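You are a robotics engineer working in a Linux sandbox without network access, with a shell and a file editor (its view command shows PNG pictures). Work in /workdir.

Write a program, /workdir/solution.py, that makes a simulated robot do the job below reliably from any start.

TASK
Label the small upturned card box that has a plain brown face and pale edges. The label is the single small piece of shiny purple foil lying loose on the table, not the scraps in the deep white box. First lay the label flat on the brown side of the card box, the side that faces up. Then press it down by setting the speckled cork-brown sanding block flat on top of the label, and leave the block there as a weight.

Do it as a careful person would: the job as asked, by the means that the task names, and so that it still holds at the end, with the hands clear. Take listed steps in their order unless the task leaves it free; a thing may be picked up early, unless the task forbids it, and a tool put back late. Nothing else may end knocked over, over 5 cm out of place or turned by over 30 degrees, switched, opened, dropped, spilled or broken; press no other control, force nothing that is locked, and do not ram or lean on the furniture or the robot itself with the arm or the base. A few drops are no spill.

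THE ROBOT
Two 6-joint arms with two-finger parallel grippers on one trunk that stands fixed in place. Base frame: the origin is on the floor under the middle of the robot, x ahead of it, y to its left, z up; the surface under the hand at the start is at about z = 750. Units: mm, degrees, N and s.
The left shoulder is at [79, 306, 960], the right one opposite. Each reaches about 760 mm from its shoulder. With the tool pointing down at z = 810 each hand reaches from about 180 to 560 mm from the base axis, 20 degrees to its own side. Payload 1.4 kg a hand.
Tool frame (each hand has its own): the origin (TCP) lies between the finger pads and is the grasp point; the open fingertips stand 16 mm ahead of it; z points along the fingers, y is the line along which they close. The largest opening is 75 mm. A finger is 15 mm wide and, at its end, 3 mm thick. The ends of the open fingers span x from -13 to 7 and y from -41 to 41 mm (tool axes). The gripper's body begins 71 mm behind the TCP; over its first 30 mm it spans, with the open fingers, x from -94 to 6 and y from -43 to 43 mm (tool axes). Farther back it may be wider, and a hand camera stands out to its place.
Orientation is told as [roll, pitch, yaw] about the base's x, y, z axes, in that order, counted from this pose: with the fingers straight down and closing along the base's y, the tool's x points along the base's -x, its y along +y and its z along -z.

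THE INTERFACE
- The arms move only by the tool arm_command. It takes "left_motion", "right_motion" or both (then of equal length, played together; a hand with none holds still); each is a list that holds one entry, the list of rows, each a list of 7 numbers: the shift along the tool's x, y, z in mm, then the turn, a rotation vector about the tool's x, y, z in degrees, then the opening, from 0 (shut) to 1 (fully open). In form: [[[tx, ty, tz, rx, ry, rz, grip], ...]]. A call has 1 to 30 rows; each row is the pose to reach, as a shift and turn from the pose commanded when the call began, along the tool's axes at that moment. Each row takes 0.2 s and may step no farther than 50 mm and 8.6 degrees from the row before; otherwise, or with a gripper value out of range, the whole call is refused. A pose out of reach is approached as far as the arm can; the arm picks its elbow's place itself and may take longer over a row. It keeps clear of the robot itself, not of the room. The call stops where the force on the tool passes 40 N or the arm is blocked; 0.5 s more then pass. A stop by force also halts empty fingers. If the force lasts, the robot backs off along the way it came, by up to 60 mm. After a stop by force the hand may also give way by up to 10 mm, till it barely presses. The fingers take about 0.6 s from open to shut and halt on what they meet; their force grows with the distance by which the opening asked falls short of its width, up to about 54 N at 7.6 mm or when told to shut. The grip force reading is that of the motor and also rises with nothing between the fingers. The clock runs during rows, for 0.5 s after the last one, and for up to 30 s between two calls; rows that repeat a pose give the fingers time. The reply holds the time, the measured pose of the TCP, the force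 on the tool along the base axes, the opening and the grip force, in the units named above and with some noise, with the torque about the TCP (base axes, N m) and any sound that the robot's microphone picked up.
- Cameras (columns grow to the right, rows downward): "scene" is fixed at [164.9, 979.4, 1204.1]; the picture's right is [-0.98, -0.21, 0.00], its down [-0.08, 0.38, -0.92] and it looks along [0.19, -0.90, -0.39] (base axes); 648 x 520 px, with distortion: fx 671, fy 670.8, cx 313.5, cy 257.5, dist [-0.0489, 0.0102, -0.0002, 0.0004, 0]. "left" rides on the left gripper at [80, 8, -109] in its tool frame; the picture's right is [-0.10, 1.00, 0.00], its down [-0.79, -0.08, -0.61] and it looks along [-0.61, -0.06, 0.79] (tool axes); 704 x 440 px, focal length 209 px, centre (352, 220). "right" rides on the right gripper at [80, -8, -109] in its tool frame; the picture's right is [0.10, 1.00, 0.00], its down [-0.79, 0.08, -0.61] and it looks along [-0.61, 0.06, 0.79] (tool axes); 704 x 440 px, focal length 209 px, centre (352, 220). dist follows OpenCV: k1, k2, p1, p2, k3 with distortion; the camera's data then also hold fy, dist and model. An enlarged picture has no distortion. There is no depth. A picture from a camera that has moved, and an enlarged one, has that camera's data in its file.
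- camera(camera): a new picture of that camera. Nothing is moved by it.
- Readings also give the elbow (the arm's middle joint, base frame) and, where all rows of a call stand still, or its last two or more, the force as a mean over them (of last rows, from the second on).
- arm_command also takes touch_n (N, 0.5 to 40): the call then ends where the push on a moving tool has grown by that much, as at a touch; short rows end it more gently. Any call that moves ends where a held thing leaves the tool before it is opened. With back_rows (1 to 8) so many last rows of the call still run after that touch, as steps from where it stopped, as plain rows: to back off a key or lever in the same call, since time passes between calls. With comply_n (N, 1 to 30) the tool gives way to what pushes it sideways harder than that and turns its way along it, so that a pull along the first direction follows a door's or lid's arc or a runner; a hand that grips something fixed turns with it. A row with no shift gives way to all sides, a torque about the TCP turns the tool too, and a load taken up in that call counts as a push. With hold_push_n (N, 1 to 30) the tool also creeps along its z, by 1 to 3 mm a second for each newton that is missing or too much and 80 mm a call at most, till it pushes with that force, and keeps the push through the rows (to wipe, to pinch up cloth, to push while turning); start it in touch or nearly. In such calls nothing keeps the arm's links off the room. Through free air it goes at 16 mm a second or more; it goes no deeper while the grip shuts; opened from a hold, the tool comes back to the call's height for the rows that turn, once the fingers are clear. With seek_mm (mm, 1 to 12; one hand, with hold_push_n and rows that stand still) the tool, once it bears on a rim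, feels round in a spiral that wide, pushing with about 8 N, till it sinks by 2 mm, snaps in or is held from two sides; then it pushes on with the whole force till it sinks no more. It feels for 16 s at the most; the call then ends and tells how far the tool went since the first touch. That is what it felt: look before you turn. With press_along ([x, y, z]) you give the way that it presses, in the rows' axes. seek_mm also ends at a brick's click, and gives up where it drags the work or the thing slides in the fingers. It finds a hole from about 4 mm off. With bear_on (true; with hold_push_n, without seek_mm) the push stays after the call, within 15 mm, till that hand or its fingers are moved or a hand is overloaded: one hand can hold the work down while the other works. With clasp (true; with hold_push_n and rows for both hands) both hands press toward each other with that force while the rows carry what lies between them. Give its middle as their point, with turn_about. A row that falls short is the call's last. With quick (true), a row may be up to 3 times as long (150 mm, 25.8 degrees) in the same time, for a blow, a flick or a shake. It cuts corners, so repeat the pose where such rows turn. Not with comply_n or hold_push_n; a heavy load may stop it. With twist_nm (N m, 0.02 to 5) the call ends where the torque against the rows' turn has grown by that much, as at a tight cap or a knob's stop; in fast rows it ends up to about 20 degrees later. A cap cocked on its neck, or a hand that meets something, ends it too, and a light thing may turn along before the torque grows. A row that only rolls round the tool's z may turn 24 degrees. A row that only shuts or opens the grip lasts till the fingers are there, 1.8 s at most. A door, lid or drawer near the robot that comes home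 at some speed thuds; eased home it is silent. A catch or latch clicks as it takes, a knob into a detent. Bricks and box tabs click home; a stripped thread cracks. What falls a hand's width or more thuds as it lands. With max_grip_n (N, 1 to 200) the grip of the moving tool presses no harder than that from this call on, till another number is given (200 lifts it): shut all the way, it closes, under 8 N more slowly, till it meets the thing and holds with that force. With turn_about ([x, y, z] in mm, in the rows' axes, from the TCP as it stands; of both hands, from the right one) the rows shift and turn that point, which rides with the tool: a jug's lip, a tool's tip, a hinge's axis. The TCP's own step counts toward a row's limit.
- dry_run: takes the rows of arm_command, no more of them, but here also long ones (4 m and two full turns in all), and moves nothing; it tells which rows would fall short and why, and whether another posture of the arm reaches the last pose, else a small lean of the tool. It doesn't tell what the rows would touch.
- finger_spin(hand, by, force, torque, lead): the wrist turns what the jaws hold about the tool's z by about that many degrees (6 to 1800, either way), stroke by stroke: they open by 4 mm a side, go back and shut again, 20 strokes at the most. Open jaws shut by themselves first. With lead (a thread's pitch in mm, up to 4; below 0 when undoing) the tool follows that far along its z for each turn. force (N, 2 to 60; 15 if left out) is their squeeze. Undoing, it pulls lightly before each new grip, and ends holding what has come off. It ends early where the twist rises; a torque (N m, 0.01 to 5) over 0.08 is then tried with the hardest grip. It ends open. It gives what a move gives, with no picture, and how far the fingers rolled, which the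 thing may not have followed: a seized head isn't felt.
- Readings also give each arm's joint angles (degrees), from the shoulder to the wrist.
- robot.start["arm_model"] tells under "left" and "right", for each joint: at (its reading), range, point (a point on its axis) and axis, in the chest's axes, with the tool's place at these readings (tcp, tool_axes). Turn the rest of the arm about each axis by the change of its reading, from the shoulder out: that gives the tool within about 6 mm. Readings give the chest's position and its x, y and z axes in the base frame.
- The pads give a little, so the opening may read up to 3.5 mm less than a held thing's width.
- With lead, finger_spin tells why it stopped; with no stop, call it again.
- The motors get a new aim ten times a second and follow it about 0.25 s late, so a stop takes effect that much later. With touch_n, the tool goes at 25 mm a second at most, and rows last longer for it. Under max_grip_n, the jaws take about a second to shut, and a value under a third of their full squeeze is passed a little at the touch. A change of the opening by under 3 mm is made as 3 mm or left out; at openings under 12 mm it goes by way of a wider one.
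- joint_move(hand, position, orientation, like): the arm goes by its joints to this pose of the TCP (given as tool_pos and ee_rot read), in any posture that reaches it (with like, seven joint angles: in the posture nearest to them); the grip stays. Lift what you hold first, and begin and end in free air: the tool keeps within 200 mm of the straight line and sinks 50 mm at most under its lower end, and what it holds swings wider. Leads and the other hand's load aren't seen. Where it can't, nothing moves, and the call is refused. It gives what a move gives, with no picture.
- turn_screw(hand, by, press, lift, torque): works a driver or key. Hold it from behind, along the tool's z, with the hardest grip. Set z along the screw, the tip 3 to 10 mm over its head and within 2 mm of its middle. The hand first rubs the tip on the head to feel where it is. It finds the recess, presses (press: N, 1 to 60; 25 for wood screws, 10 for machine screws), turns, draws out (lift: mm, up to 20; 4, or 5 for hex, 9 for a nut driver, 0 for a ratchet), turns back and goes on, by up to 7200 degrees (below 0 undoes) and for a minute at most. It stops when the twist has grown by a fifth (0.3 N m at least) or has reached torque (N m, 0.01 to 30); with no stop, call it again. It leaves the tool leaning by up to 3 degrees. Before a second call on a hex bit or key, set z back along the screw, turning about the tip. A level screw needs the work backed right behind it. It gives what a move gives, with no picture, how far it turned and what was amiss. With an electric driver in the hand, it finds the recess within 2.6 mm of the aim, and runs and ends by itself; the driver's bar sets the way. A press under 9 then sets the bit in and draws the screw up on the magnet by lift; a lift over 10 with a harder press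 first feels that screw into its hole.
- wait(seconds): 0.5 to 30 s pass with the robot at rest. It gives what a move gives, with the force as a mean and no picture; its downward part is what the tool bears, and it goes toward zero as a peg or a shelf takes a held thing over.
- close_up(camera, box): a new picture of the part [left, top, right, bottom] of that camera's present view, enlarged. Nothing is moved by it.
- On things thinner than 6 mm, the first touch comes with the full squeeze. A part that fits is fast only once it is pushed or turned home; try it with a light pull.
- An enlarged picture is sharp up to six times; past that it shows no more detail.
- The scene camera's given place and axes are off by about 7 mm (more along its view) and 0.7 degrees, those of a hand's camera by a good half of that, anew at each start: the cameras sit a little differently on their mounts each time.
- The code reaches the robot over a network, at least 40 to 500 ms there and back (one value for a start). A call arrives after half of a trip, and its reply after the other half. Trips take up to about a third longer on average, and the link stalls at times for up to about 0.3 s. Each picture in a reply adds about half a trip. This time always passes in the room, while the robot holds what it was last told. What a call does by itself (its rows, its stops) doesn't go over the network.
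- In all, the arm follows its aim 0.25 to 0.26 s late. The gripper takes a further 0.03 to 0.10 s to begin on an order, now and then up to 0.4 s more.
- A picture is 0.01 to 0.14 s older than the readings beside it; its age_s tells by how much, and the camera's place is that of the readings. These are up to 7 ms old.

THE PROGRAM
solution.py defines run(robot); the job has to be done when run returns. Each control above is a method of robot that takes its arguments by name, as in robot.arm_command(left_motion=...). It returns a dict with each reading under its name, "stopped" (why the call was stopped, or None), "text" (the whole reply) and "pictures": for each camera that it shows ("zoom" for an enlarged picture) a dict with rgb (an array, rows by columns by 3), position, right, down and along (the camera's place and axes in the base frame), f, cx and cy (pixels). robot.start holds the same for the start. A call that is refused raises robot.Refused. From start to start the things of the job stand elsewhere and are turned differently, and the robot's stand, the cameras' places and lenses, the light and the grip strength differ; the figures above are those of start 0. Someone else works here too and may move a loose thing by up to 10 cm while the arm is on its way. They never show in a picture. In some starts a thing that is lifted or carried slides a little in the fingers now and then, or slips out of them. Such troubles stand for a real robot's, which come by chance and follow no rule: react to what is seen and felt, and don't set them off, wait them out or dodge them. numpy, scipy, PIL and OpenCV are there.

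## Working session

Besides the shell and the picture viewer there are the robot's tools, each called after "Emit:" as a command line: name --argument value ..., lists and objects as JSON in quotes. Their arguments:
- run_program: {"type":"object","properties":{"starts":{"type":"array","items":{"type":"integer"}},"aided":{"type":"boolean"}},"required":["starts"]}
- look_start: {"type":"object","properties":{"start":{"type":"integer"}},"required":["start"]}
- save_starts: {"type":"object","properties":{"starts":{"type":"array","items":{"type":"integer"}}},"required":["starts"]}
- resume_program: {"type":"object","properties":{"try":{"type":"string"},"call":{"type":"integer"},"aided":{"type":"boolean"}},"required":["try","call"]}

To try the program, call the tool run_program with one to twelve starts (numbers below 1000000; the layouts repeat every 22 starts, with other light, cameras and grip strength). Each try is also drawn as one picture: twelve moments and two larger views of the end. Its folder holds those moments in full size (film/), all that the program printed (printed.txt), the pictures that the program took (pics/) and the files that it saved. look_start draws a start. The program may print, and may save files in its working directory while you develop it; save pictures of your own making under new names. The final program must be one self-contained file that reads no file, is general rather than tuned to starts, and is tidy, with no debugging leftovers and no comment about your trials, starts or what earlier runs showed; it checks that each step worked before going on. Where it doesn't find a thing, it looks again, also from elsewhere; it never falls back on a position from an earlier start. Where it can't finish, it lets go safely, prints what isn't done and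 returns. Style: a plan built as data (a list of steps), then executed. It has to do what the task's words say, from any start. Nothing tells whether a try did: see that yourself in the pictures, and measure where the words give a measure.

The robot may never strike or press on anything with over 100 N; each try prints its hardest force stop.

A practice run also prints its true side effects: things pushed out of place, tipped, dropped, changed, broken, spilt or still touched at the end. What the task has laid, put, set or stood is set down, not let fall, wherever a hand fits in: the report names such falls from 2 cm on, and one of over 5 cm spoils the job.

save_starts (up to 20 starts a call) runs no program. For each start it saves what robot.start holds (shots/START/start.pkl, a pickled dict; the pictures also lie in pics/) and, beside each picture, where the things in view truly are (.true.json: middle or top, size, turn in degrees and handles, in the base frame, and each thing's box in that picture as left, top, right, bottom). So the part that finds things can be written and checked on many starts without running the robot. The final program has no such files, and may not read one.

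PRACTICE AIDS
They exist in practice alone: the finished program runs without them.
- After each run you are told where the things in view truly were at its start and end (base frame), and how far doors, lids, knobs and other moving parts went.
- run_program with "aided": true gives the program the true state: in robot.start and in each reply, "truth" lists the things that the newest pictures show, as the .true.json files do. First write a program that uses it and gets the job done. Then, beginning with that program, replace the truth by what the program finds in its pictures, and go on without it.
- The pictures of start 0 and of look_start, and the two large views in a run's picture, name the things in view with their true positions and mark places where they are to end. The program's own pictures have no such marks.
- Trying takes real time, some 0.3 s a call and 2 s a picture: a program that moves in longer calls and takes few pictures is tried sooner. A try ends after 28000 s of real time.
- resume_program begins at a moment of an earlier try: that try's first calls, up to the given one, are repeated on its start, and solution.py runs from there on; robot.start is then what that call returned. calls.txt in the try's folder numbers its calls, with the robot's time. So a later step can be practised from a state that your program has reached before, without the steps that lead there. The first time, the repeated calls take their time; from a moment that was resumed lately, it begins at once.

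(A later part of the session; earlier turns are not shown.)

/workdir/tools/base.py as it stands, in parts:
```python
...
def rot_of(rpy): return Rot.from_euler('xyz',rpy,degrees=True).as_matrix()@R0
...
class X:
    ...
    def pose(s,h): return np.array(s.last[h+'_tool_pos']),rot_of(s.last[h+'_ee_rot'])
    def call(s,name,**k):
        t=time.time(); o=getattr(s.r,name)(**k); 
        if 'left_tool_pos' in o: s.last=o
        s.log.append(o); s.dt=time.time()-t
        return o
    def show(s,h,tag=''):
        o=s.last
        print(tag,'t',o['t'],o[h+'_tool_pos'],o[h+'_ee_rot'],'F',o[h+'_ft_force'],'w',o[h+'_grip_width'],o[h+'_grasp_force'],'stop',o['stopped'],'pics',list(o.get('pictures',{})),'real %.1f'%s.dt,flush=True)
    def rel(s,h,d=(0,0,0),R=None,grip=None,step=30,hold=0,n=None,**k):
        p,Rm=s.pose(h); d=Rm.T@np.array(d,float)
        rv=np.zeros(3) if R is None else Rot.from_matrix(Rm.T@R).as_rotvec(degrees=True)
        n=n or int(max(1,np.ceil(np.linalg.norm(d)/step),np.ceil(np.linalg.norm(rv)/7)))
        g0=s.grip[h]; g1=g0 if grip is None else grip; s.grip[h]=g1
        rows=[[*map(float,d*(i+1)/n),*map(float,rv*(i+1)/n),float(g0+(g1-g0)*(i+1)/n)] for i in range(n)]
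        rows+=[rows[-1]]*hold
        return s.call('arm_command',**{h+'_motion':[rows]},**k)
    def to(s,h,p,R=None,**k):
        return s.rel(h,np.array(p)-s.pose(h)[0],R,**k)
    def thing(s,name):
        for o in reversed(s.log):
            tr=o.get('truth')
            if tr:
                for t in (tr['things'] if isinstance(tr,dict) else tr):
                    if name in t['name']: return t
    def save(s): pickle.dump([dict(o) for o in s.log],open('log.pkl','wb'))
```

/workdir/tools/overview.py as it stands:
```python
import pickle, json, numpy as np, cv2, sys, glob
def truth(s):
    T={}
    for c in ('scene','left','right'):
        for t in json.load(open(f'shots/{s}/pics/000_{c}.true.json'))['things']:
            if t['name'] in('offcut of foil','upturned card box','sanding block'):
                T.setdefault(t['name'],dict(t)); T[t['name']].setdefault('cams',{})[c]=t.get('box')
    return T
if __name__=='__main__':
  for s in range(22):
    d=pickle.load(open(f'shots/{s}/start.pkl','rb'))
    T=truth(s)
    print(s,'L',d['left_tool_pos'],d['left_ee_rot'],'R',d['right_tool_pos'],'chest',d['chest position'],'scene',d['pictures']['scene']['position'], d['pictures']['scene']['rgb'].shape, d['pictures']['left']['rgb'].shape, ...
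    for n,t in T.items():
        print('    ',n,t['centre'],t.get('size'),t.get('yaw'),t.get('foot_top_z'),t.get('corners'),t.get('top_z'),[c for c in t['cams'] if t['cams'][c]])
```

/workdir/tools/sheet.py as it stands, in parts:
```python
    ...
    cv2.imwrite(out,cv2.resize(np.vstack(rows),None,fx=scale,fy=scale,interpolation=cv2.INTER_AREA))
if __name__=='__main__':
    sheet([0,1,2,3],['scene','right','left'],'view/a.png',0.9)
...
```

View /workdir/runs/003_start0/film.png

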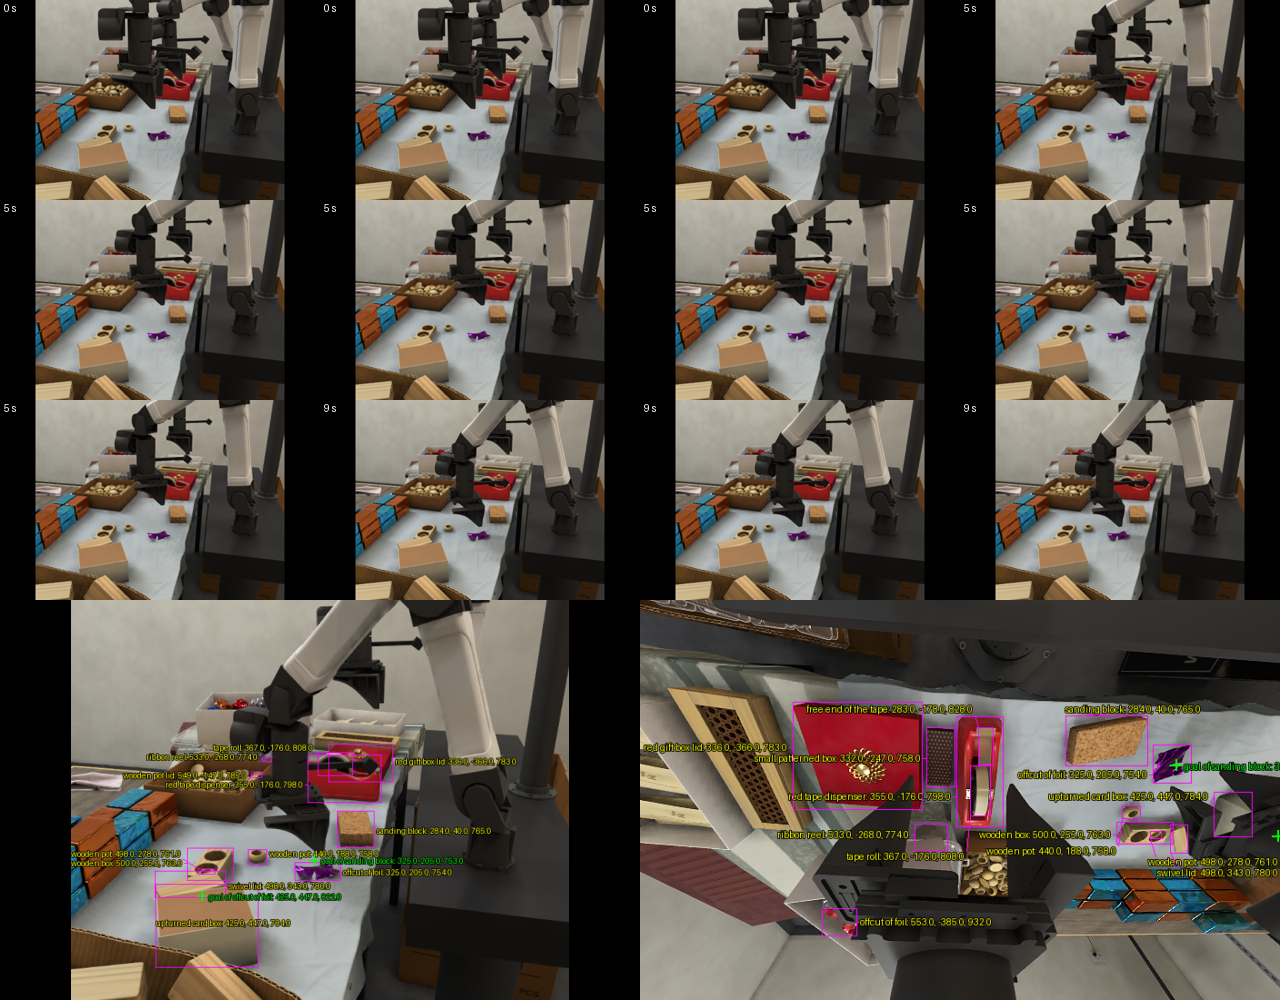

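```bash
cd /workdir; cat > tools/mont.py <<'E'
import sys, cv2, numpy as np, glob, os
def mont(files,out,cols=2,w=704):
    ims=[]
    for f in files:
        im=cv2.imread(f); h=int(w*440/704)
        s=min(w/im.shape[1],h/im.shape[0]); im=cv2.resize(im,None,fx=s,fy=s,interpolation=cv2.INTER_AREA if s<1 else cv2.INTER_CUBIC)
        c=np.zeros((h,w,3),np.uint8); c[:min(h,im.shape[0]),:min(w,im.shape[1])]=im[:h,:w]
        p=f.split('/'); cv2.putText(c,(p[1][:3]+' ' if p[0]=='runs' else '')+os.path.basename(f)[:-4],(5,18),0,0.55,(0,255,255),1,cv2.LINE_AA); ims.append(c)
    while len(ims)%cols: ims.append(ims[0]*0)
    cv2.imwrite(out,np.vstack([np.hstack(ims[i:i+cols]) for i in range(0,len(ims),cols)]))
if __name__=='__main__':
    mont(sys.argv[4:],sys.argv[1],int(sys.argv[2]),int(sys.argv[3]))
E
python3 tools/mont.py view/a.png 2 704 runs/003_start0/pics/00[578]*.png
```

```text
(no output)
```

View /workdir/view/a.png

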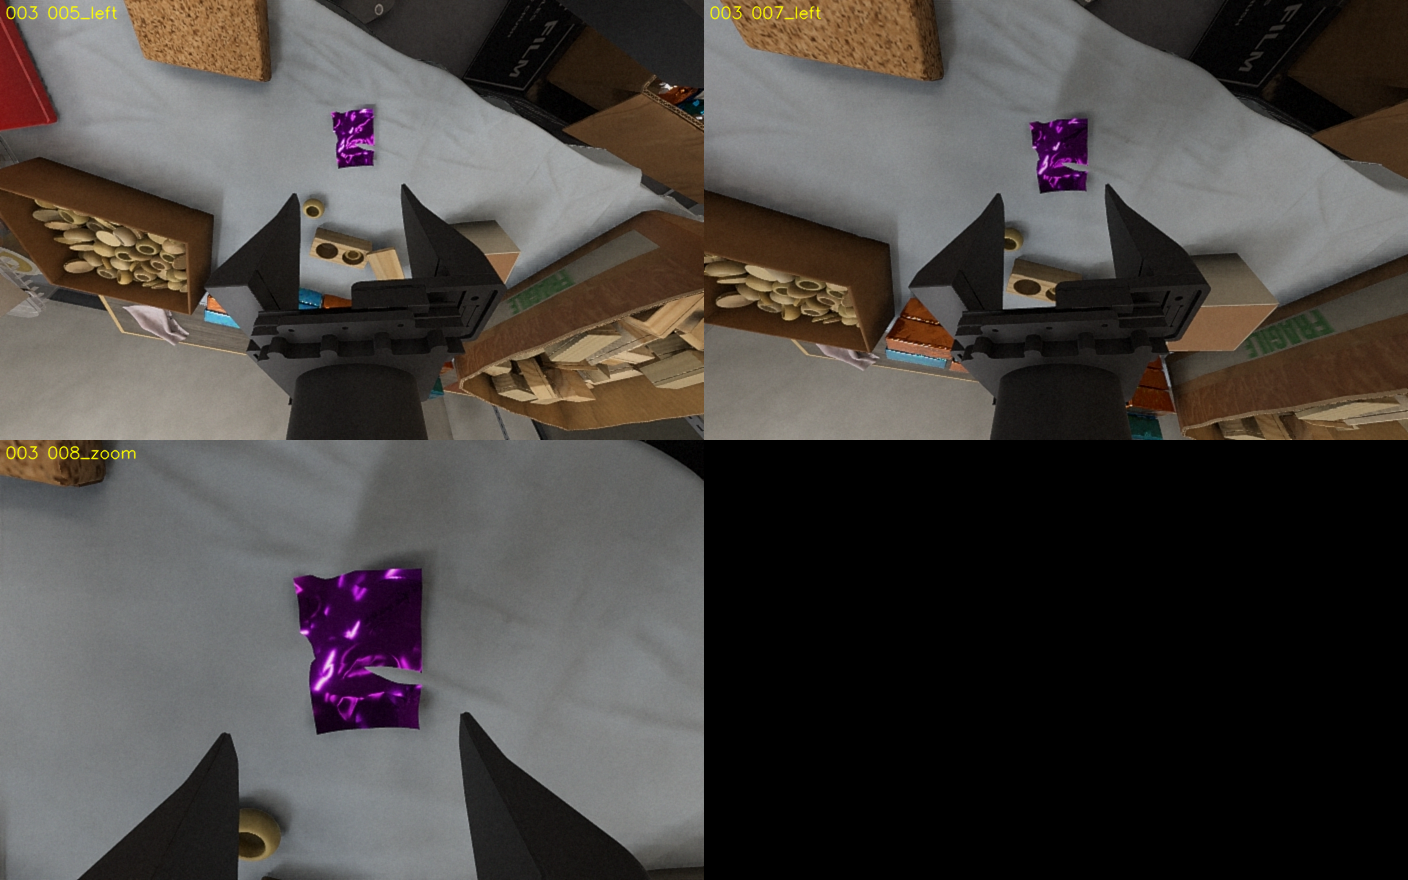

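```bash
cd /workdir; cat >> tools/base.py <<'E'
def foil(x,near):
    o=x.last
    ts=[t for t in o.get('truth',[]) if t['name']=='offcut of foil' and np.linalg.norm(np.array(t['centre'])[:2]-near[:2])<330]
    for t in ts: print('    foil',t['centre'],t.get('own_corners'),t.get('top_z'),t.get('lies_open'))
def zoom_at(x,cam,p,half=45):
    c=x.r.start['pictures'][cam]; d=np.array(p)-c['position']; z=d@c['along']
    u=c['cx']+c['f']*d@c['right']/z; v=c['cy']+c['f']*d@c['down']/z
    return x.call('close_up',camera=cam,box=[int(u-half*1.25),int(v-half),int(u+half*1.25),int(v+half)])
E
cat > tools/e2.py <<'E'
def run(robot):
    x=X(robot); h='left'
    f=x.thing('foil'); c=np.array(f['centre'])
    o=x.rel('right',(0,-200,40))
    R=rot_of([0,0,28])
    x.to(h,[c[0],c[1],900],R); x.show(h)
    x.to(h,[c[0],c[1],800],R); x.show(h)
    x.to(h,[c[0],c[1],790],R); x.show(h)
    x.call('close_up',camera='left',box=[252,100,452,260])
    for i in range(8):
        x.rel(h,(0,0,-4),n=1); x.show(h,'down')
    def pics():
        x.call('close_up',camera='left',box=[252,120,452,260]); zoom_at(x,'scene',x.pose(h)[0]-[0,0,10],60); foil(x,c)
    pics()
    for w in (52,44,38,30):
        x.rel(h,grip=w/75,n=3,hold=2); x.show(h,'close %d'%w); pics()
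    x.rel(h,(0,0,40),step=10); x.show(h,'up'); pics()
    x.rel(h,(0,0,-32),step=10); x.show(h,'dn'); 
    x.rel(h,grip=1,n=8,hold=2); x.show(h,'open'); 
    x.rel(h,(0,0,50),step=10); x.show(h,'up'); pics()
    x.save()
E
cat tools/base.py tools/e2.py > solution.py
```

```text
(no output)
```

Emit:
run_program --starts '[6]' --aided true

```text
start 6: the program ran to its end; ended at 39 s after 35 calls; force stops 0; side effects: none; picture: runs/004_start6/film.png
truly, at the start (base frame, mm): offcut of foil middle [375.0, 55.0, 754.0], its own corners [[333.0, 61.0, 761.0], [356.0, 19.0, 754.0], [417.0, 50.0, 756.0], [392.0, 91.0, 760.0]], 100% lying open; upturned card box middle [331.0, 193.0, 784.0], turned -100.0 degrees; sanding block middle [356.0, -131.0, 765.0], turned -11.0 degrees; wooden box middle [369.0, 480.0, 846.0], turned 159.0 degrees; swivel lid middle [547.0, 193.0, 780.0], turned to 128.7 degrees (shut 0.0, open 135.0); swivel lid middle [373.0, 496.0, 851.0], turned to -0.0 degrees (shut 0.0, open 135.0); free end of the tape middle [333.0, -328.0, 828.0], slid to 0.0 (shut 0.0, open 45.0); wooden pot middle [490.0, 38.0, 758.0], turned -50.0 degrees; wooden pot middle [548.0, 128.0, 761.0], turned -80.0 degrees; wooden box middle [550.0, 105.0, 763.0], turned -86.0 degrees; swivel lid middle [306.0, 512.0, 810.0], turned to -0.0 degrees (shut 0.0, open 135.0); tape roll middle [417.0, -326.0, 808.0], turned to 0.0 degrees (shut 0.0, open 360.0); swivel lid middle [497.0, 506.0, 866.0], turned to -0.0 degrees (shut 0.0, open 135.0); wooden box middle [410.0, 527.0, 823.0], turned -70.0 degrees; wooden box middle [307.0, 528.0, 809.0], turned 169.0 degrees; red tape dispenser middle [405.0, -326.0, 798.0], turned -89.0 degrees
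truly, at the end (base frame, mm): offcut of foil middle [386.0, 62.0, 764.0], its own corners [[359.0, 69.0, 780.0], [383.0, 50.0, 788.0], [410.0, 44.0, 762.0], [390.0, 80.0, 767.0]], 41% lying open; upturned card box middle [329.0, 196.0, 784.0], turned -100.0 degrees; sanding block middle [356.0, -131.0, 765.0], turned -11.0 degrees; wooden pot middle [490.0, 38.0, 758.0], turned -50.0 degrees; wooden box middle [550.0, 105.0, 763.0], turned -86.0 degrees; wooden pot middle [548.0, 128.0, 761.0], turned -80.0 degrees; free end of the tape middle [333.0, -328.0, 828.0], slid to 0.0 (shut 0.0, open 45.0); swivel lid middle [547.0, 193.0, 780.0], turned to 128.7 degrees (shut 0.0, open 135.0); tape roll middle [417.0, -326.0, 808.0], turned to 0.0 degrees (shut 0.0, open 360.0); red tape dispenser middle [405.0, -326.0, 798.0], turned -89.0 degrees; small patterned box middle [382.0, -397.0, 758.0], turned -92.0 degrees; wooden pot middle [636.0, -150.0, 783.0], turned 123.0 degrees; red gift box lid middle [386.0, -516.0, 783.0], turned -93.0 degrees; wooden pot lid middle [634.0, -177.0, 774.0], turned -86.0 degrees; wrapped parcel middle [733.0, 70.0, 767.0], turned -90.0 degrees; wooden pot lid middle [671.0, -140.0, 783.0], turned -85.0 degrees
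truly, parts that move: swivel lid turns from 0 (shut) to 135 (open) degrees: 128.7 at the start, 128.7 to 128.7 on the way, 128.7 at the end; swivel lid turns from 0 (shut) to 135 (open) degrees: -0 at the start, -0 to -0 on the way, -0 at the end; free end of the tape slides from 0 (shut) to 45 (open) mm: 0 at the start, 0 to 0 on the way, 0 at the end; swivel lid turns from 0 (shut) to 135 (open) degrees: -0 at the start, -0 to -0 on the way, -0 at the end; tape roll turns from 0 (shut) to 360 (open) degrees: 0 at the start, 0 to 0 on the way, 0 at the end; swivel lid turns from 0 (shut) to 135 (open) degrees: -0 at the start, -0 to -0 on the way, -0 at the end; swivel lid turns from 0 (shut) to 135 (open) degrees: 128.7 at the start, 128.7 to 128.7 on the way, 128.7 at the end
 782.7] [0.5, 0.1, 28.1] F [-1.9, 1.1, 1.6] w 74.9 0.1 stop None pics [] real 1.1
down t 9.3 [373.9, 54.9, 778.8] [0.5, 0.0, 28.1] F [-2.6, 2.4, 2.3] w 74.9 0.1 stop None pics [] real 1.0
down t 10.2 [374.6, 54.8, 775.0] [0.4, 0.0, 28.2] F [-0.3, 0.2, 2.3] w 74.9 0.0 stop None pics [] real 1.1
down t 11.1 [373.6, 55.3, 770.3] [0.5, 0.1, 28.1] F [0.8, -0.2, 0.8] w 74.9 0.0 stop None pics [] real 1.3
down t 11.9 [372.9, 55.4, 766.2] [0.5, 0.1, 28.1] F [1.4, 1.5, 2.8] w 74.9 0.0 stop None pics [] real 2.1
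down t 12.9 [373.1, 55.6, 766.1] [0.5, 0.1, 28.1] F [-1.0, 0.5, 4.5] w 74.9 0.1 stop None pics [] real 1.3
down t 13.8 [373.0, 55.3, 765.8] [0.5, 0.1, 28.1] F [-2.4, 2.5, 7.2] w 74.9 0.0 stop None pics [] real 1.2
    foil [375.0, 55.0, 754.0] [[333.0, 61.0, 761.0], [356.0, 19.0, 754.0], [417.0, 50.0, 756.0], [392.0, 91.0, 760.0]] 761.0 1.0
close 52 t 16.4 [374.5, 54.7, 766.1] [0.1, 0.0, 28.2] F [1.3, 0.7, 7.3] w 52.5 1.4 stop None pics [] real 3.5
    foil [373.0, 57.0, 754.0] [[331.0, 61.0, 760.0], [356.0, 19.0, 754.0], [415.0, 53.0, 756.0], [390.0, 93.0, 760.0]] 760.0 1.0
close 44 t 23.4 [374.6, 54.5, 766.0] [0.2, -0.1, 28.2] F [-1.8, 1.8, 5.7] w 43.2 2.1 stop None pics [] real 13.4
    foil [379.0, 58.0, 765.0] [[344.0, 65.0, 783.0], [381.0, 33.0, 784.0], [413.0, 48.0, 761.0], [386.0, 89.0, 766.0]] 788.0 0.68
close 38 t 26.6 [374.7, 54.3, 766.0] [0.2, -0.1, 28.0] F [-4.1, 3.1, 6.0] w 36.5 1.9 stop None pics [] real 6.0
    foil [383.0, 60.0, 766.0] [[355.0, 70.0, 788.0], [378.0, 35.0, 785.0], [411.0, 46.0, 763.0], [387.0, 85.0, 766.0]] 793.0 0.49
close 30 t 29.1 [374.8, 54.3, 766.0] [0.2, -0.1, 28.1] F [-0.8, 2.5, 5.4] w 29.4 2.0 stop None pics [] real 4.4
    foil [385.0, 63.0, 764.0] [[358.0, 66.0, 781.0], [382.0, 52.0, 788.0], [408.0, 44.0, 763.0], [386.0, 79.0, 768.0]] 788.0 0.35
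up t 31.3 [369.6, 57.7, 785.4] [1.8, 0.8, 28.1] F [0.5, -0.4, -2.6] w 29.1 0.2 stop None pics [] real 4.2
    foil [380.0, 66.0, 782.0] [[354.0, 69.0, 800.0], [381.0, 56.0, 807.0], [404.0, 48.0, 779.0], [382.0, 82.0, 786.0]] 807.0 0.39
dn t 33.4 [374.6, 54.8, 766.4] [0.4, 0.1, 28.1] F [0.6, 0.2, 3.2] w 28.8 0.1 stop None pics [] real 3.6
open t 36.3 [367.5, 68.0, 768.5] [3.6, 0.5, 28.0] F [-0.1, 2.2, 4.8] w 74.2 0.1 stop None pics [] real 5.8
up t 38.0 [368.9, 62.2, 803.0] [2.1, 0.2, 27.9] F [-0.4, 2.0, -2.8] w 74.6 0.0 stop None pics [] real 3.8
    foil [386.0, 62.0, 764.0] [[359.0, 69.0, 780.0], [383.0, 50.0, 788.0], [410.0, 44.0, 762.0], [390.0, 80.0, 767.0]] 788.0 0.41
```

```bash
cd /workdir; cat runs/004_start6/printed.txt | head -14;  python3 tools/mont.py view/a.png 4 440 runs/004_start6/pics/*zoom.png
```

```text
 t 4.1 [372.2, 59.0, 902.7] [0.1, 0.4, 27.8] F [-7.5, 5.3, -1.6] w 74.9 0.1 stop None pics [] real 3.0
 t 5.6 [381.5, 49.9, 802.9] [-1.2, -0.6, 28.2] F [3.5, -1.1, 1.6] w 74.9 0.0 stop None pics [] real 2.2
 t 6.5 [374.4, 55.3, 790.9] [0.5, 0.1, 28.1] F [2.0, 0.3, 1.4] w 74.9 0.1 stop None pics [] real 2.1
down t 7.6 [374.5, 55.0, 787.5] [0.5, 0.0, 28.1] F [1.0, 0.3, 0.8] w 74.9 0.0 stop None pics [] real 1.1
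down t 8.4 [373.9, 55.3, 782.7] [0.5, 0.1, 28.1] F [-1.9, 1.1, 1.6] w 74.9 0.1 stop None pics [] real 1.1
down t 9.3 [373.9, 54.9, 778.8] [0.5, 0.0, 28.1] F [-2.6, 2.4, 2.3] w 74.9 0.1 stop None pics [] real 1.0
down t 10.2 [374.6, 54.8, 775.0] [0.4, 0.0, 28.2] F [-0.3, 0.2, 2.3] w 74.9 0.0 stop None pics [] real 1.1
down t 11.1 [373.6, 55.3, 770.3] [0.5, 0.1, 28.1] F [0.8, -0.2, 0.8] w 74.9 0.0 stop None pics [] real 1.3
down t 11.9 [372.9, 55.4, 766.2] [0.5, 0.1, 28.1] F [1.4, 1.5, 2.8] w 74.9 0.0 stop None pics [] real 2.1
down t 12.9 [373.1, 55.6, 766.1] [0.5, 0.1, 28.1] F [-1.0, 0.5, 4.5] w 74.9 0.1 stop None pics [] real 1.3
down t 13.8 [373.0, 55.3, 765.8] [0.5, 0.1, 28.1] F [-2.4, 2.5, 7.2] w 74.9 0.0 stop None pics [] real 1.2
    foil [375.0, 55.0, 754.0] [[333.0, 61.0, 761.0], [356.0, 19.0, 754.0], [417.0, 50.0, 756.0], [392.0, 91.0, 760.0]] 761.0 1.0
close 52 t 16.4 [374.5, 54.7, 766.1] [0.1, 0.0, 28.2] F [1.3, 0.7, 7.3] w 52.5 1.4 stop None pics [] real 3.5
    foil [373.0, 57.0, 754.0] [[331.0, 61.0, 760.0], [356.0, 19.0, 754.0], [415.0, 53.0, 756.0], [390.0, 93.0, 760.0]] 760.0 1.0
```

View /workdir/view/a.png

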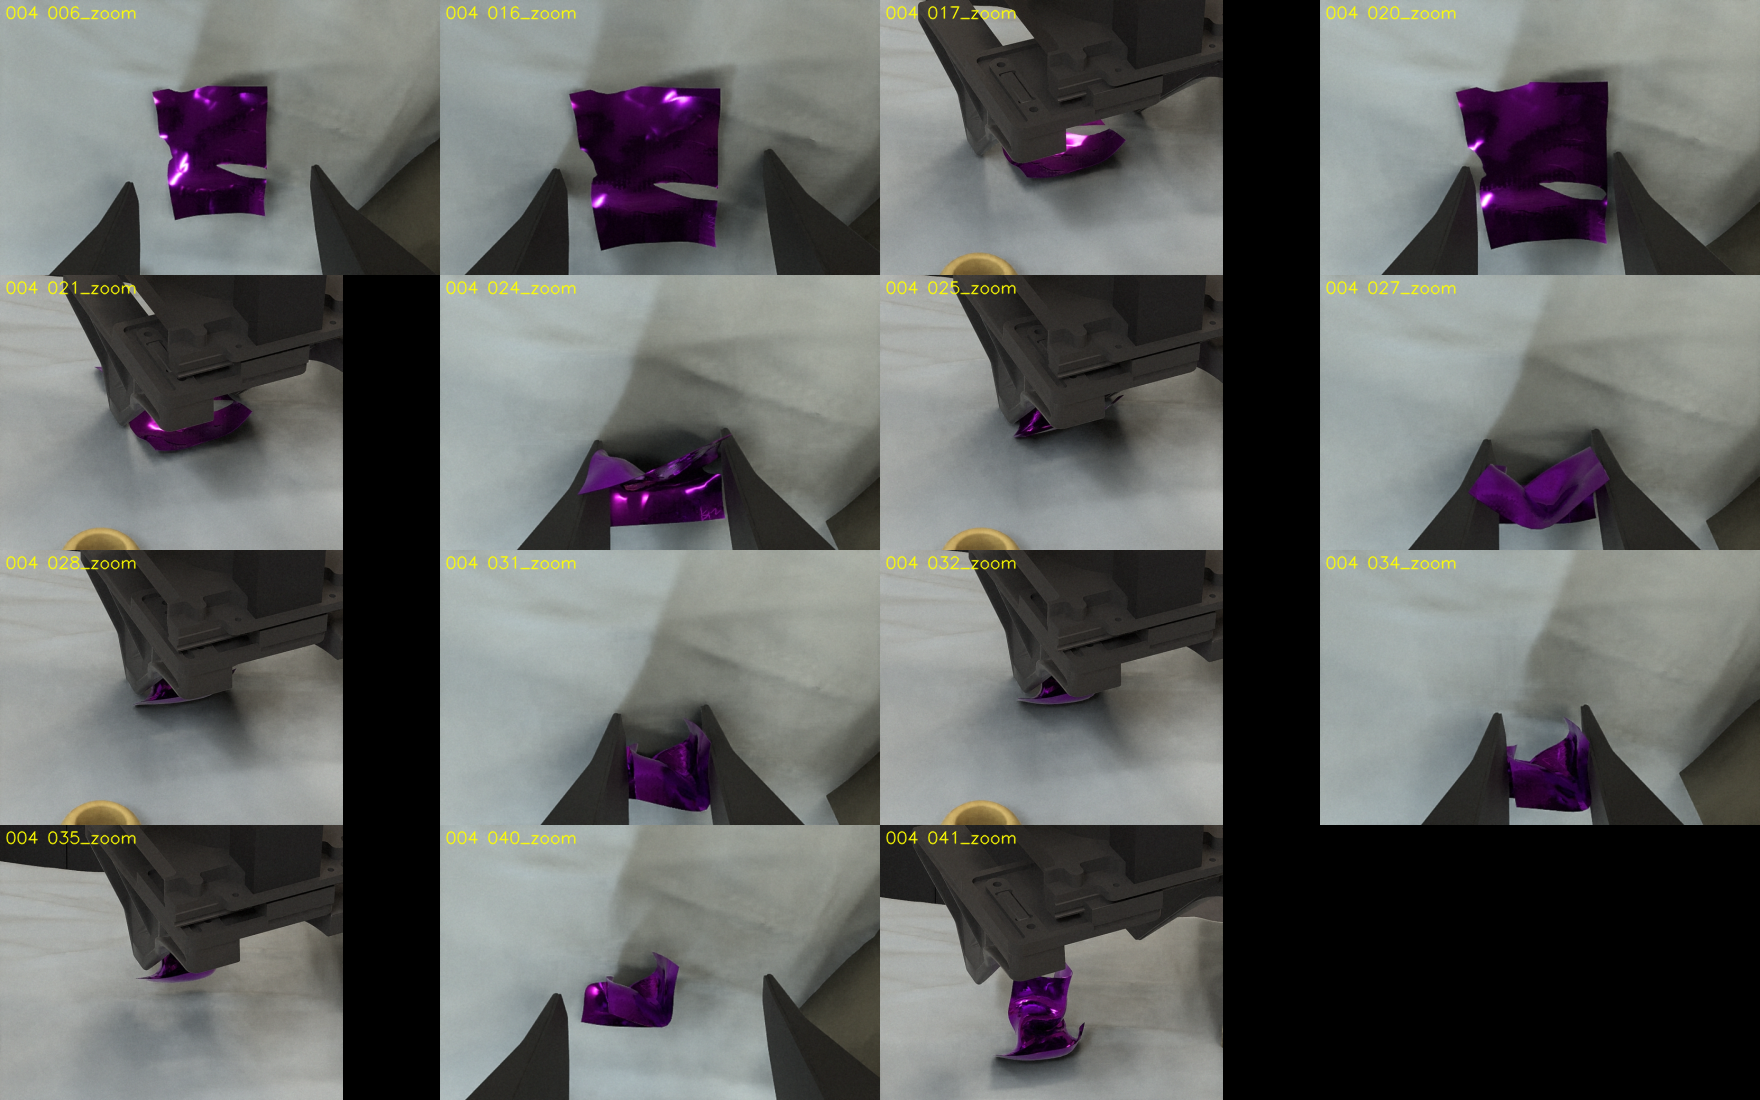

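```bash
cd /workdir; cat > tools/proj.py <<'E'
import pickle, numpy as np, cv2, sys
sys.path.insert(0,'tools')
from overview import truth
from base import rot_of
def proj(c,P):
    d=np.atleast_2d(P)-c['position']; z=d@c['along']; x=d@c['right']/z; y=d@c['down']/z
    if 'dist' in c:
        k1,k2,p1,p2,k3=c['dist']; r=x*x+y*y; g=1+k1*r+k2*r*r
        x,y=x*g+2*p1*x*y+p2*(r+2*x*x),y*g+p1*(r+2*y*y)+2*p2*x*y
    return np.c_[c['cx']+c['f']*x,c['cy']+c.get('fy',c['f'])*y]
def corners(t,top=True):
    a=np.radians(t['yaw']); u=np.array([np.cos(a),np.sin(a),0]); v=np.array([-u[1],u[0],0]); s=np.array(t['size'])/2
    c=np.array(t['centre'],float); c[2]=t['foot_top_z'][1 if top else 0]
    return np.array([c+i*s[0]*u+j*s[1]*v for i,j in((1,1),(-1,1),(-1,-1),(1,-1))])
if __name__=='__main__':
    ims=[]
    for s in range(22):
        d=pickle.load(open(f'shots/{s}/start.pkl','rb')); T=truth(s)
        for h in('left','right'):
            c=d['pictures'][h]; R=rot_of(d[h+'_ee_rot']); p=np.array(d[h+'_tool_pos'])
            if h=='left': print(s,h,np.round(R.T@(c['position']-p),1),np.round(R.T@c['along'],3),np.round(R.T@c['right'],3),c['f'],[k for k in c if k not in('position','right','down','along','f','cx','cy','age_s','rgb')])
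            im=c['rgb'][:,:,::-1].copy()
            for n in('upturned card box','sanding block'):
                cv2.polylines(im,[np.int32(proj(c,corners(T[n]))*16)],True,(0,255,0),1,cv2.LINE_AA,4)
            cv2.polylines(im,[np.int32(proj(c,np.array(T['offcut of foil']['corners']))*16)],True,(0,255,0),1,cv2.LINE_AA,4)
            for y in(-37.5,37.5):
              for x in (7,-13):
                q=proj(c,p+R@np.array([x,y,16]))[0]; cv2.circle(im,np.int32(q*16),24,(0,0,255) if x>0 else (255,255,0),-1,cv2.LINE_AA,4)
            cv2.putText(im,f'{s} {h}',(130,20),0,0.6,(0,255,255),1)
            if h=='left': ims.append(im[:280,120:580])
    cv2.imwrite('view/a.png',np.vstack([np.hstack(ims[i:i+4]) for i in range(0,16,4)]))
E
python3 tools/proj.py
```

```text
0 left [  79.4    6.6 -109. ] [-0.61 -0.06  0.79] [-0.098  0.995 -0.   ] 209.4 []
1 left [  78.7    7.1 -109.1] [-0.609 -0.06   0.791] [-0.097  0.995  0.001] 209.4 []
2 left [  79.2    8.6 -108.7] [-0.609 -0.059  0.791] [-0.097  0.995 -0.   ] 209.4 []
3 left [  81.6    7.2 -109. ] [-0.609 -0.061  0.791] [-0.099  0.995  0.001] 209.4 []
4 left [  78.8    7.5 -109. ] [-0.608 -0.062  0.791] [-0.098  0.995  0.002] 209.4 []
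5 left [  79.5    9.  -109.1] [-0.609 -0.06   0.791] [-0.097  0.995  0.   ] 209.4 []
6 left [  80.8    7.2 -108.9] [-0.609 -0.06   0.791] [-0.098  0.995 -0.   ] 209.4 []
7 left [  80.1    9.4 -108.9] [-0.609 -0.06   0.791] [-0.099  0.995 -0.001] 209.4 []
8 left [  78.9    6.9 -108.8] [-0.608 -0.06   0.792] [-0.099  0.995 -0.001] 209.4 []
9 left [  79.9    6.6 -108.8] [-0.608 -0.061  0.791] [-0.098  0.995  0.001] 209.4 []
10 left [  81.4    8.1 -109.2] [-0.608 -0.06   0.791] [-0.099  0.995 -0.   ] 209.4 []
11 left [  79.5    8.8 -108.9] [-0.608 -0.061  0.791] [-0.097  0.995  0.002] 209.4 []
12 left [  78.8    8.1 -109.1] [-0.609 -0.06   0.791] [-0.098  0.995  0.001] 209.4 []
13 left [  80.1    9.1 -109. ] [-0.609 -0.059  0.791] [-0.099  0.995 -0.001] 209.4 []
14 left [  81.3    7.9 -109.2] [-0.61 -0.06  0.79] [-0.098  0.995 -0.   ] 209.4 []
15 left [  80.2    9.1 -108.9] [-0.609 -0.062  0.791] [-0.099  0.995  0.002] 209.4 []
16 left [  78.6    8.3 -108.7] [-0.609 -0.059  0.791] [-0.097  0.995 -0.001] 209.4 []
17 left [  79.3    9.  -108.8] [-0.611 -0.058  0.79 ] [-0.098  0.995 -0.002] 209.4 []
18 left [  78.8    6.7 -109.2] [-0.608 -0.059  0.791] [-0.096  0.995  0.   ] 209.4 []
19 left [  80.4    9.2 -109.1] [-0.608 -0.06   0.792] [-0.099  0.995 -0.001] 209.4 []
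20 left [  81.5    8.6 -109.1] [-0.609 -0.058  0.791] [-0.095  0.995 -0.001] 209.4 []
21 left [  79.2    6.6 -109. ] [-0.61  -0.06   0.791] [-0.097  0.995  0.   ] 209.4 []
```

View /workdir/view/a.png

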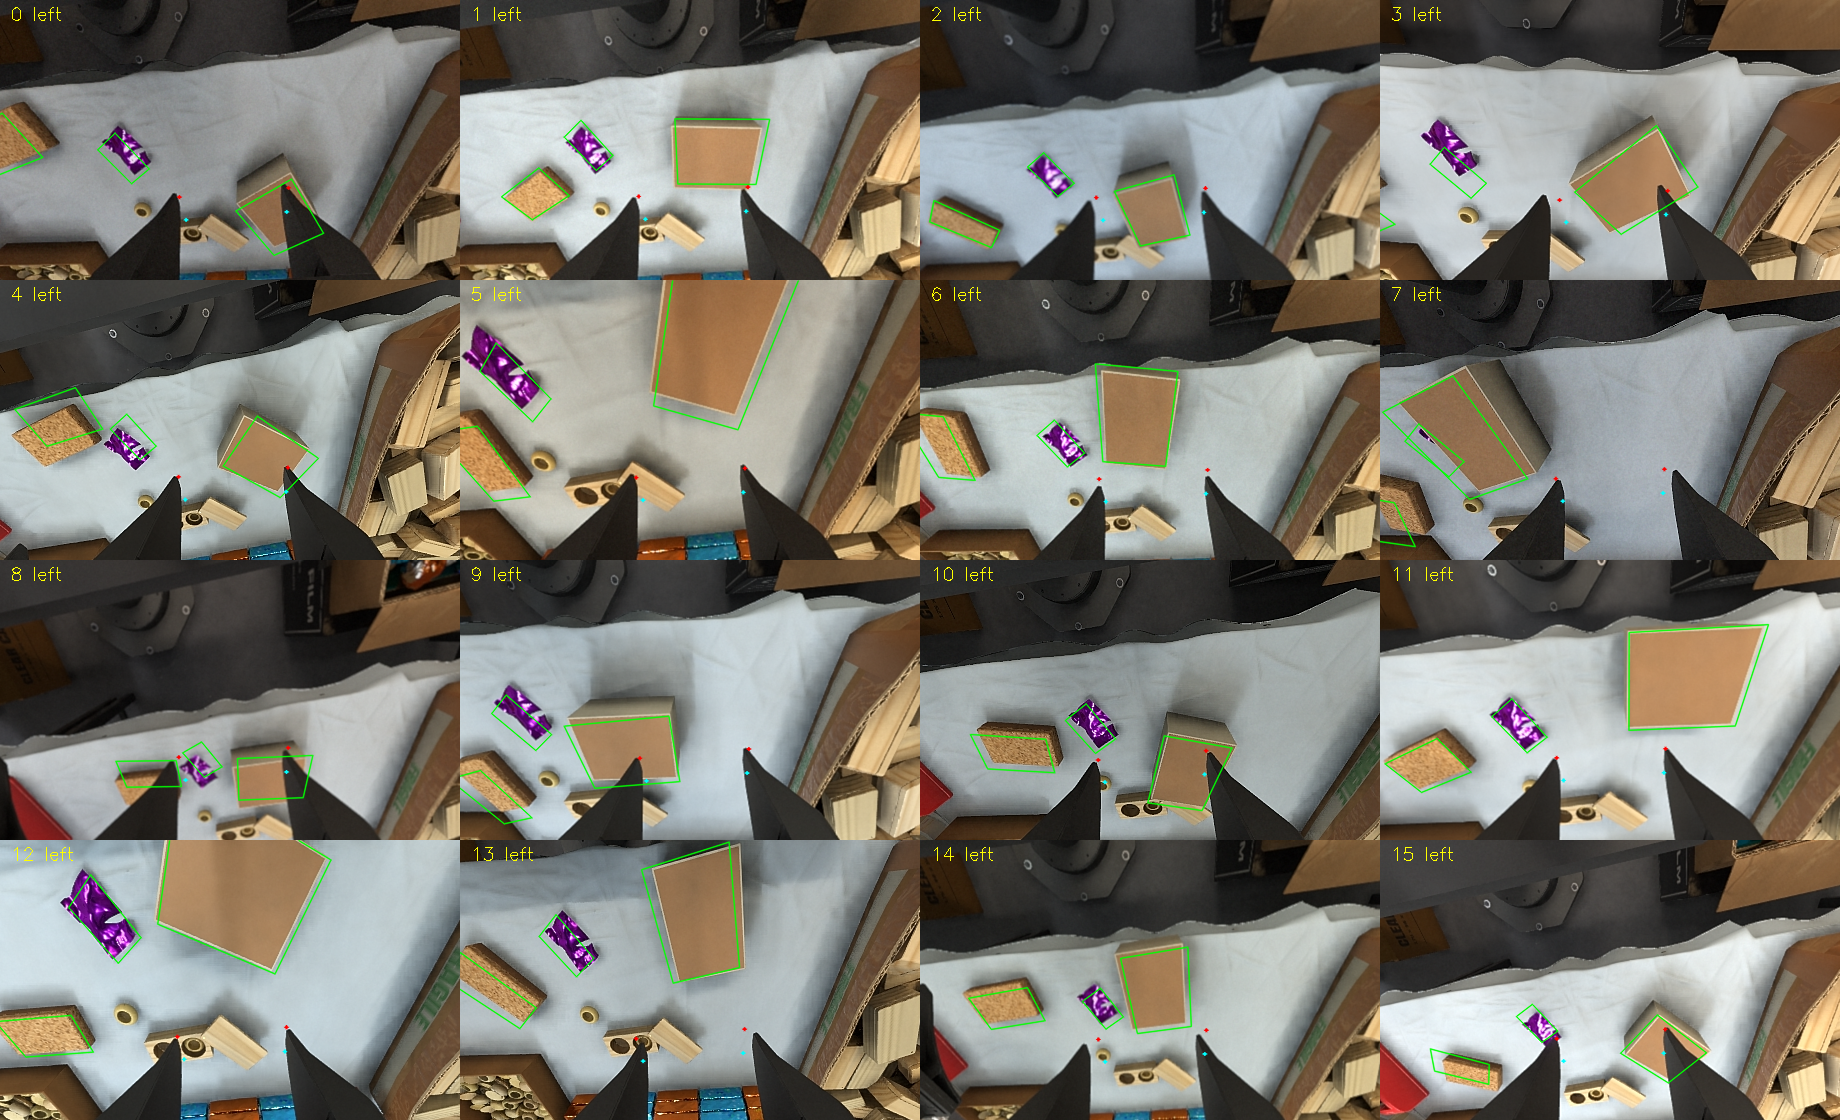

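```bash
cd /workdir; cat > tools/e3.py <<'E'
def run(robot):
    x=X(robot); h='left'
    x.rel('right',(0,-150,40))
    x.to(h,[420,110,900],rot_of([0,0,0])); x.to(h,[420,110,900],rot_of([0,0,0])); x.show(h)
    zoom_at(x,'scene',x.pose(h)[0]+[0,0,60],170)
    zoom_at(x,'scene',x.pose(h)[0],50)
    x.to(h,[420,110,900],rot_of([0,0,75])); x.show(h)
    zoom_at(x,'scene',x.pose(h)[0]+[0,0,60],170)
    zoom_at(x,'scene',x.pose(h)[0],50)
    x.rel(h,grip=0,n=3,hold=2); x.show(h)
    x.to(h,[420,110,900],rot_of([0,0,0])); x.show(h)
    zoom_at(x,'scene',x.pose(h)[0]+[0,0,60],170)
    zoom_at(x,'scene',x.pose(h)[0],50)
    x.call('close_up',camera='left',box=[252,150,452,275])
    x.save()
E
cat tools/base.py tools/e3.py > solution.py
```

```text
(no output)
```

Emit:
run_program --starts '[14]' --aided true

```text
start 14: the program ran to its end; ended at 17 s after 13 calls; force stops 0; side effects: none; picture: runs/005_start14/film.png
truly, at the start (base frame, mm): offcut of foil middle [375.0, 155.0, 754.0], its own corners [[333.0, 161.0, 761.0], [356.0, 119.0, 754.0], [417.0, 150.0, 756.0], [392.0, 191.0, 760.0]], 100% lying open; upturned card box middle [335.0, 264.0, 784.0], turned 93.0 degrees; sanding block middle [349.0, -8.0, 765.0], turned -86.0 degrees; free end of the tape middle [333.0, -228.0, 828.0], slid to 0.0 (shut 0.0, open 45.0); tape roll middle [417.0, -226.0, 808.0], turned to 0.0 degrees (shut 0.0, open 360.0); red tape dispenser middle [405.0, -226.0, 798.0], turned -89.0 degrees; wooden pot middle [490.0, 138.0, 758.0], turned -50.0 degrees; swivel lid middle [548.0, 293.0, 780.0], turned to 128.7 degrees (shut 0.0, open 135.0); wooden pot middle [548.0, 228.0, 761.0], turned -80.0 degrees; small patterned box middle [382.0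, -297.0, 758.0], turned -92.0 degrees; wooden box middle [550.0, 205.0, 763.0], turned -86.0 degrees; wooden box middle [369.0, 580.0, 846.0], turned 159.0 degrees; swivel lid middle [373.0, 596.0, 851.0], turned to -0.0 degrees (shut 0.0, open 135.0); wooden pot middle [636.0, -50.0, 783.0], turned 123.0 degrees; swivel lid middle [306.0, 612.0, 810.0], turned to -0.0 degrees (shut 0.0, open 135.0); ball of spoilt foil middle [549.0, -306.0, 910.0], turned 98.0 degrees
truly, at the end (base frame, mm): offcut of foil middle [375.0, 155.0, 754.0], its own corners [[333.0, 161.0, 761.0], [356.0, 119.0, 754.0], [417.0, 150.0, 756.0], [392.0, 191.0, 760.0]], 100% lying open; upturned card box middle [335.0, 264.0, 784.0], turned 93.0 degrees; sanding block middle [349.0, -8.0, 765.0], turned -86.0 degrees; wooden pot middle [490.0, 138.0, 758.0], turned -50.0 degrees; free end of the tape middle [333.0, -228.0, 828.0], slid to 0.0 (shut 0.0, open 45.0); wooden box middle [550.0, 205.0, 763.0], turned -86.0 degrees; wooden pot middle [548.0, 228.0, 761.0], turned -80.0 degrees; tape roll middle [417.0, -226.0, 808.0], turned to 0.0 degrees (shut 0.0, open 360.0); red tape dispenser middle [405.0, -226.0, 798.0], turned -89.0 degrees; swivel lid middle [548.0, 293.0, 780.0], turned to 128.7 degrees (shut 0.0, open 135.0); wooden pot lid middle [607.0, -38.0, 782.0], turned -108.0 degrees; wooden pot middle [605.0, -59.0, 779.0], turned -115.0 degrees; small patterned box middle [382.0, -297.0, 758.0], turned -92.0 degrees; wooden pot middle [636.0, -50.0, 783.0], turned 123.0 degrees; wooden pot lid middle [634.0, -77.0, 774.0], turned -86.0 degrees; wooden pot lid middle [671.0, -40.0, 783.0], turned -85.0 degrees
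truly, parts that move: free end of the tape slides from 0 (shut) to 45 (open) mm: 0 at the start, 0 to 0 on the way, 0 at the end; tape roll turns from 0 (shut) to 360 (open) degrees: 0 at the start, 0 to 0 on the way, 0 at the end; swivel lid turns from 0 (shut) to 135 (open) degrees: 128.7 at the start, 128.7 to 128.7 on the way, 128.7 at the end; swivel lid turns from 0 (shut) to 135 (open) degrees: -0 at the start, -0 to -0 on the way, -0 at the end; swivel lid turns from 0 (shut) to 135 (open) degrees: -0 at the start, -0 to -0 on the way, -0 at the end; swivel lid turns from 0 (shut) to 135 (open) degrees: 128.7 at the start, 128.7 to 128.7 on the way, 128.7 at the end
 t 5.3 [420.1, 109.4, 899.8] [-0.2, 0.1, -0.1] F [-5.9, 3.1, -1.9] w 75.0 0.0 stop None pics [] real 1.2
 t 9.0 [420.4, 108.0, 894.2] [0.6, -0.6, 74.7] F [7.8, -3.5, 0.3] w 75.0 0.0 stop None pics [] real 4.0
 t 12.3 [420.6, 108.2, 894.1] [0.6, -0.6, 74.9] F [3.1, -0.7, -0.1] w 0.0 40.6 stop None pics [] real 2.6
 t 15.4 [421.9, 113.4, 906.5] [0.1, -1.0, 0.6] F [-0.5, 1.1, -0.5] w 0.0 40.3 stop None pics [] real 5.0
```

```bash
cd /workdir; python3 - <<'E'
import sys,pickle,cv2,numpy as np
sys.path.insert(0,'tools')
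from proj import proj
from base import rot_of
L=pickle.load(open('runs/005_start14/log.pkl','rb'))
ims=[]
for o in L[1:]:
    if 'zoom' in o['pictures']:
        c=o['pictures']['zoom']; im=(255*(c['rgb'][:,:,::-1]/255.)**0.55).astype(np.uint8).copy()
        if 'left_tool_pos' in o: last=o
        p=np.array(last['left_tool_pos']); R=rot_of(last['left_ee_rot'])
        im=cv2.resize(im,None,fx=400/im.shape[0],fy=400/im.shape[0]); 
        cv2.putText(im,'%.2f px/mm'%(c['f']*400/c['rgb'].shape[0]/((p-c['position'])@c['along'])),(5,20),0,.6,(0,255,255),1)
        ims.append(im[:,:500] if im.shape[1]<=510 else im[:,70:570])
    elif 'left_tool_pos' in o: last=o
ims=[cv2.resize(i,(500,400)) for i in ims]+[np.zeros((400,500,3),np.uint8)]
cv2.imwrite('view/a.png',np.vstack([np.hstack(ims[0:7:2]),np.hstack(ims[1::2])]))
E
```

```text
(no output)
```

View /workdir/view/a.png

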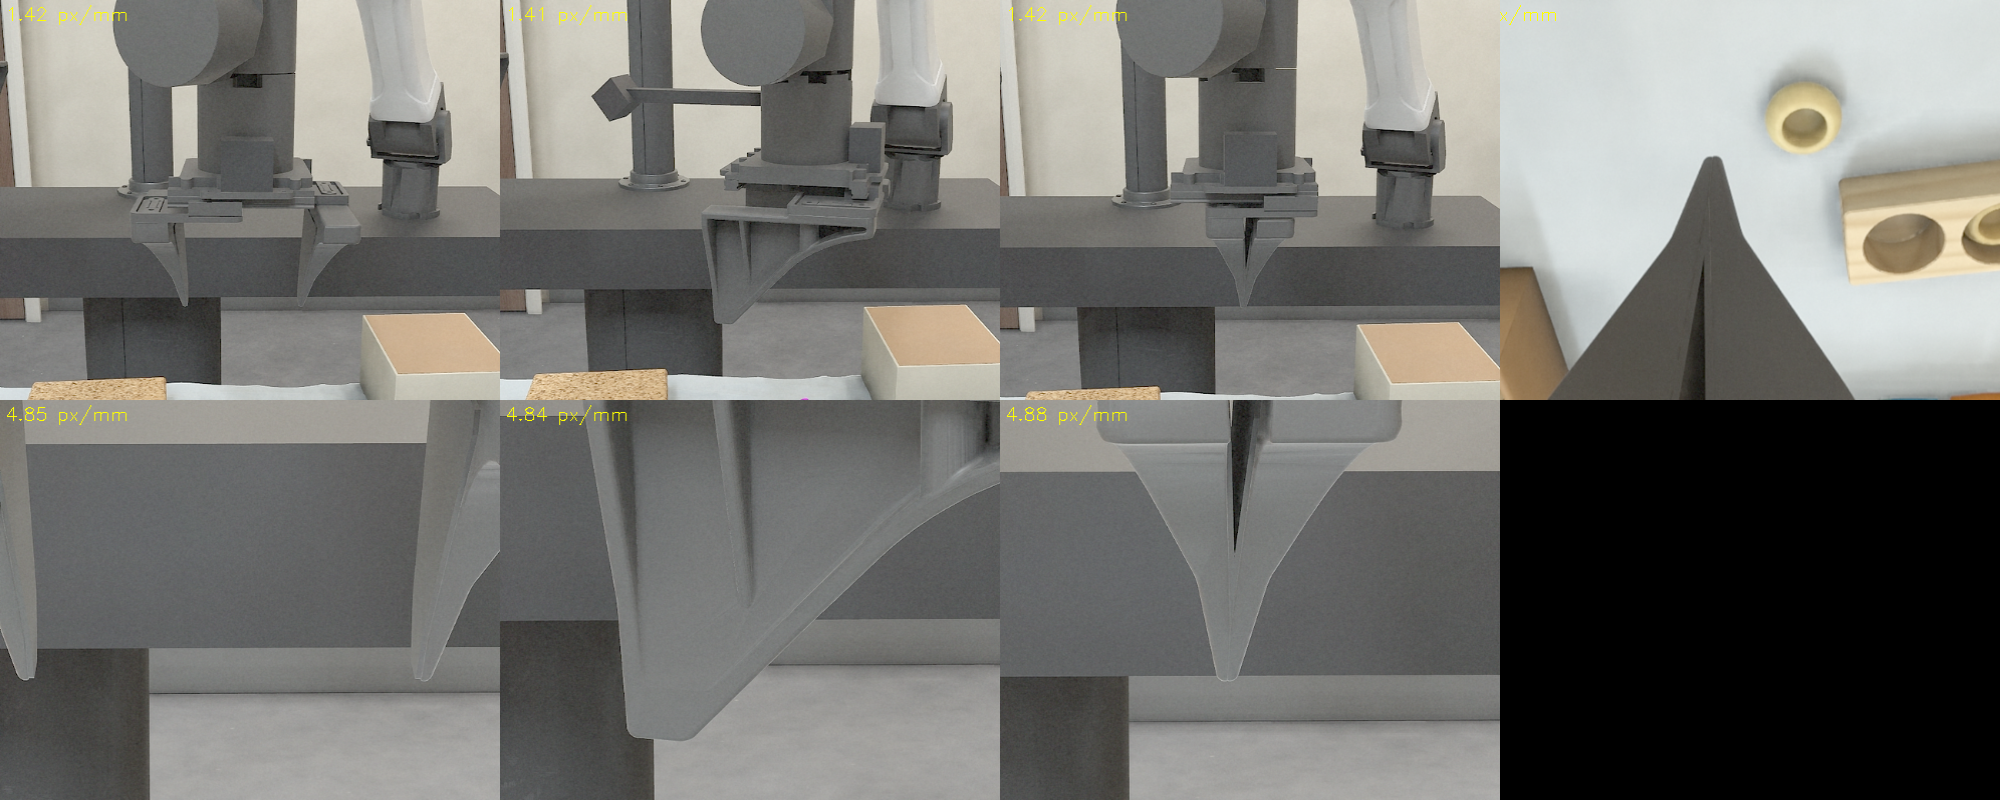

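```bash
cd /workdir; cat > tools/e4.py <<'E'
def run(robot):
    x=X(robot); h='left'
    f=x.thing('foil'); c=np.array(f['centre'])
    o=x.rel('right',(0,-200,40))
    R=rot_of([0,0,-62])
    c=c+[-0.5,1.5,0]
    def pics():
        x.call('close_up',camera='left',box=[252,120,452,260]); foil(x,c)
    def down():
        for z in (800,790,780,773,768,764):
            if z<x.pose(h)[0][2]: x.to(h,[c[0],c[1],z],R)
        x.show(h,'down')
    x.to(h,[c[0],c[1],900],R); x.show(h)
    down(); pics()
    for w in (65,62,58,54):
        x.rel(h,grip=w/75,n=4,hold=1); x.show(h,'close %d'%w); pics()
        x.rel(h,(0,0,35),step=10); x.show(h,'up'); pics()
        down()
        x.rel(h,grip=1,n=4,hold=1); x.show(h,'open'); pics()
    x.save()
E
cat tools/base.py tools/e4.py > solution.py
```

```text
(no output)
```

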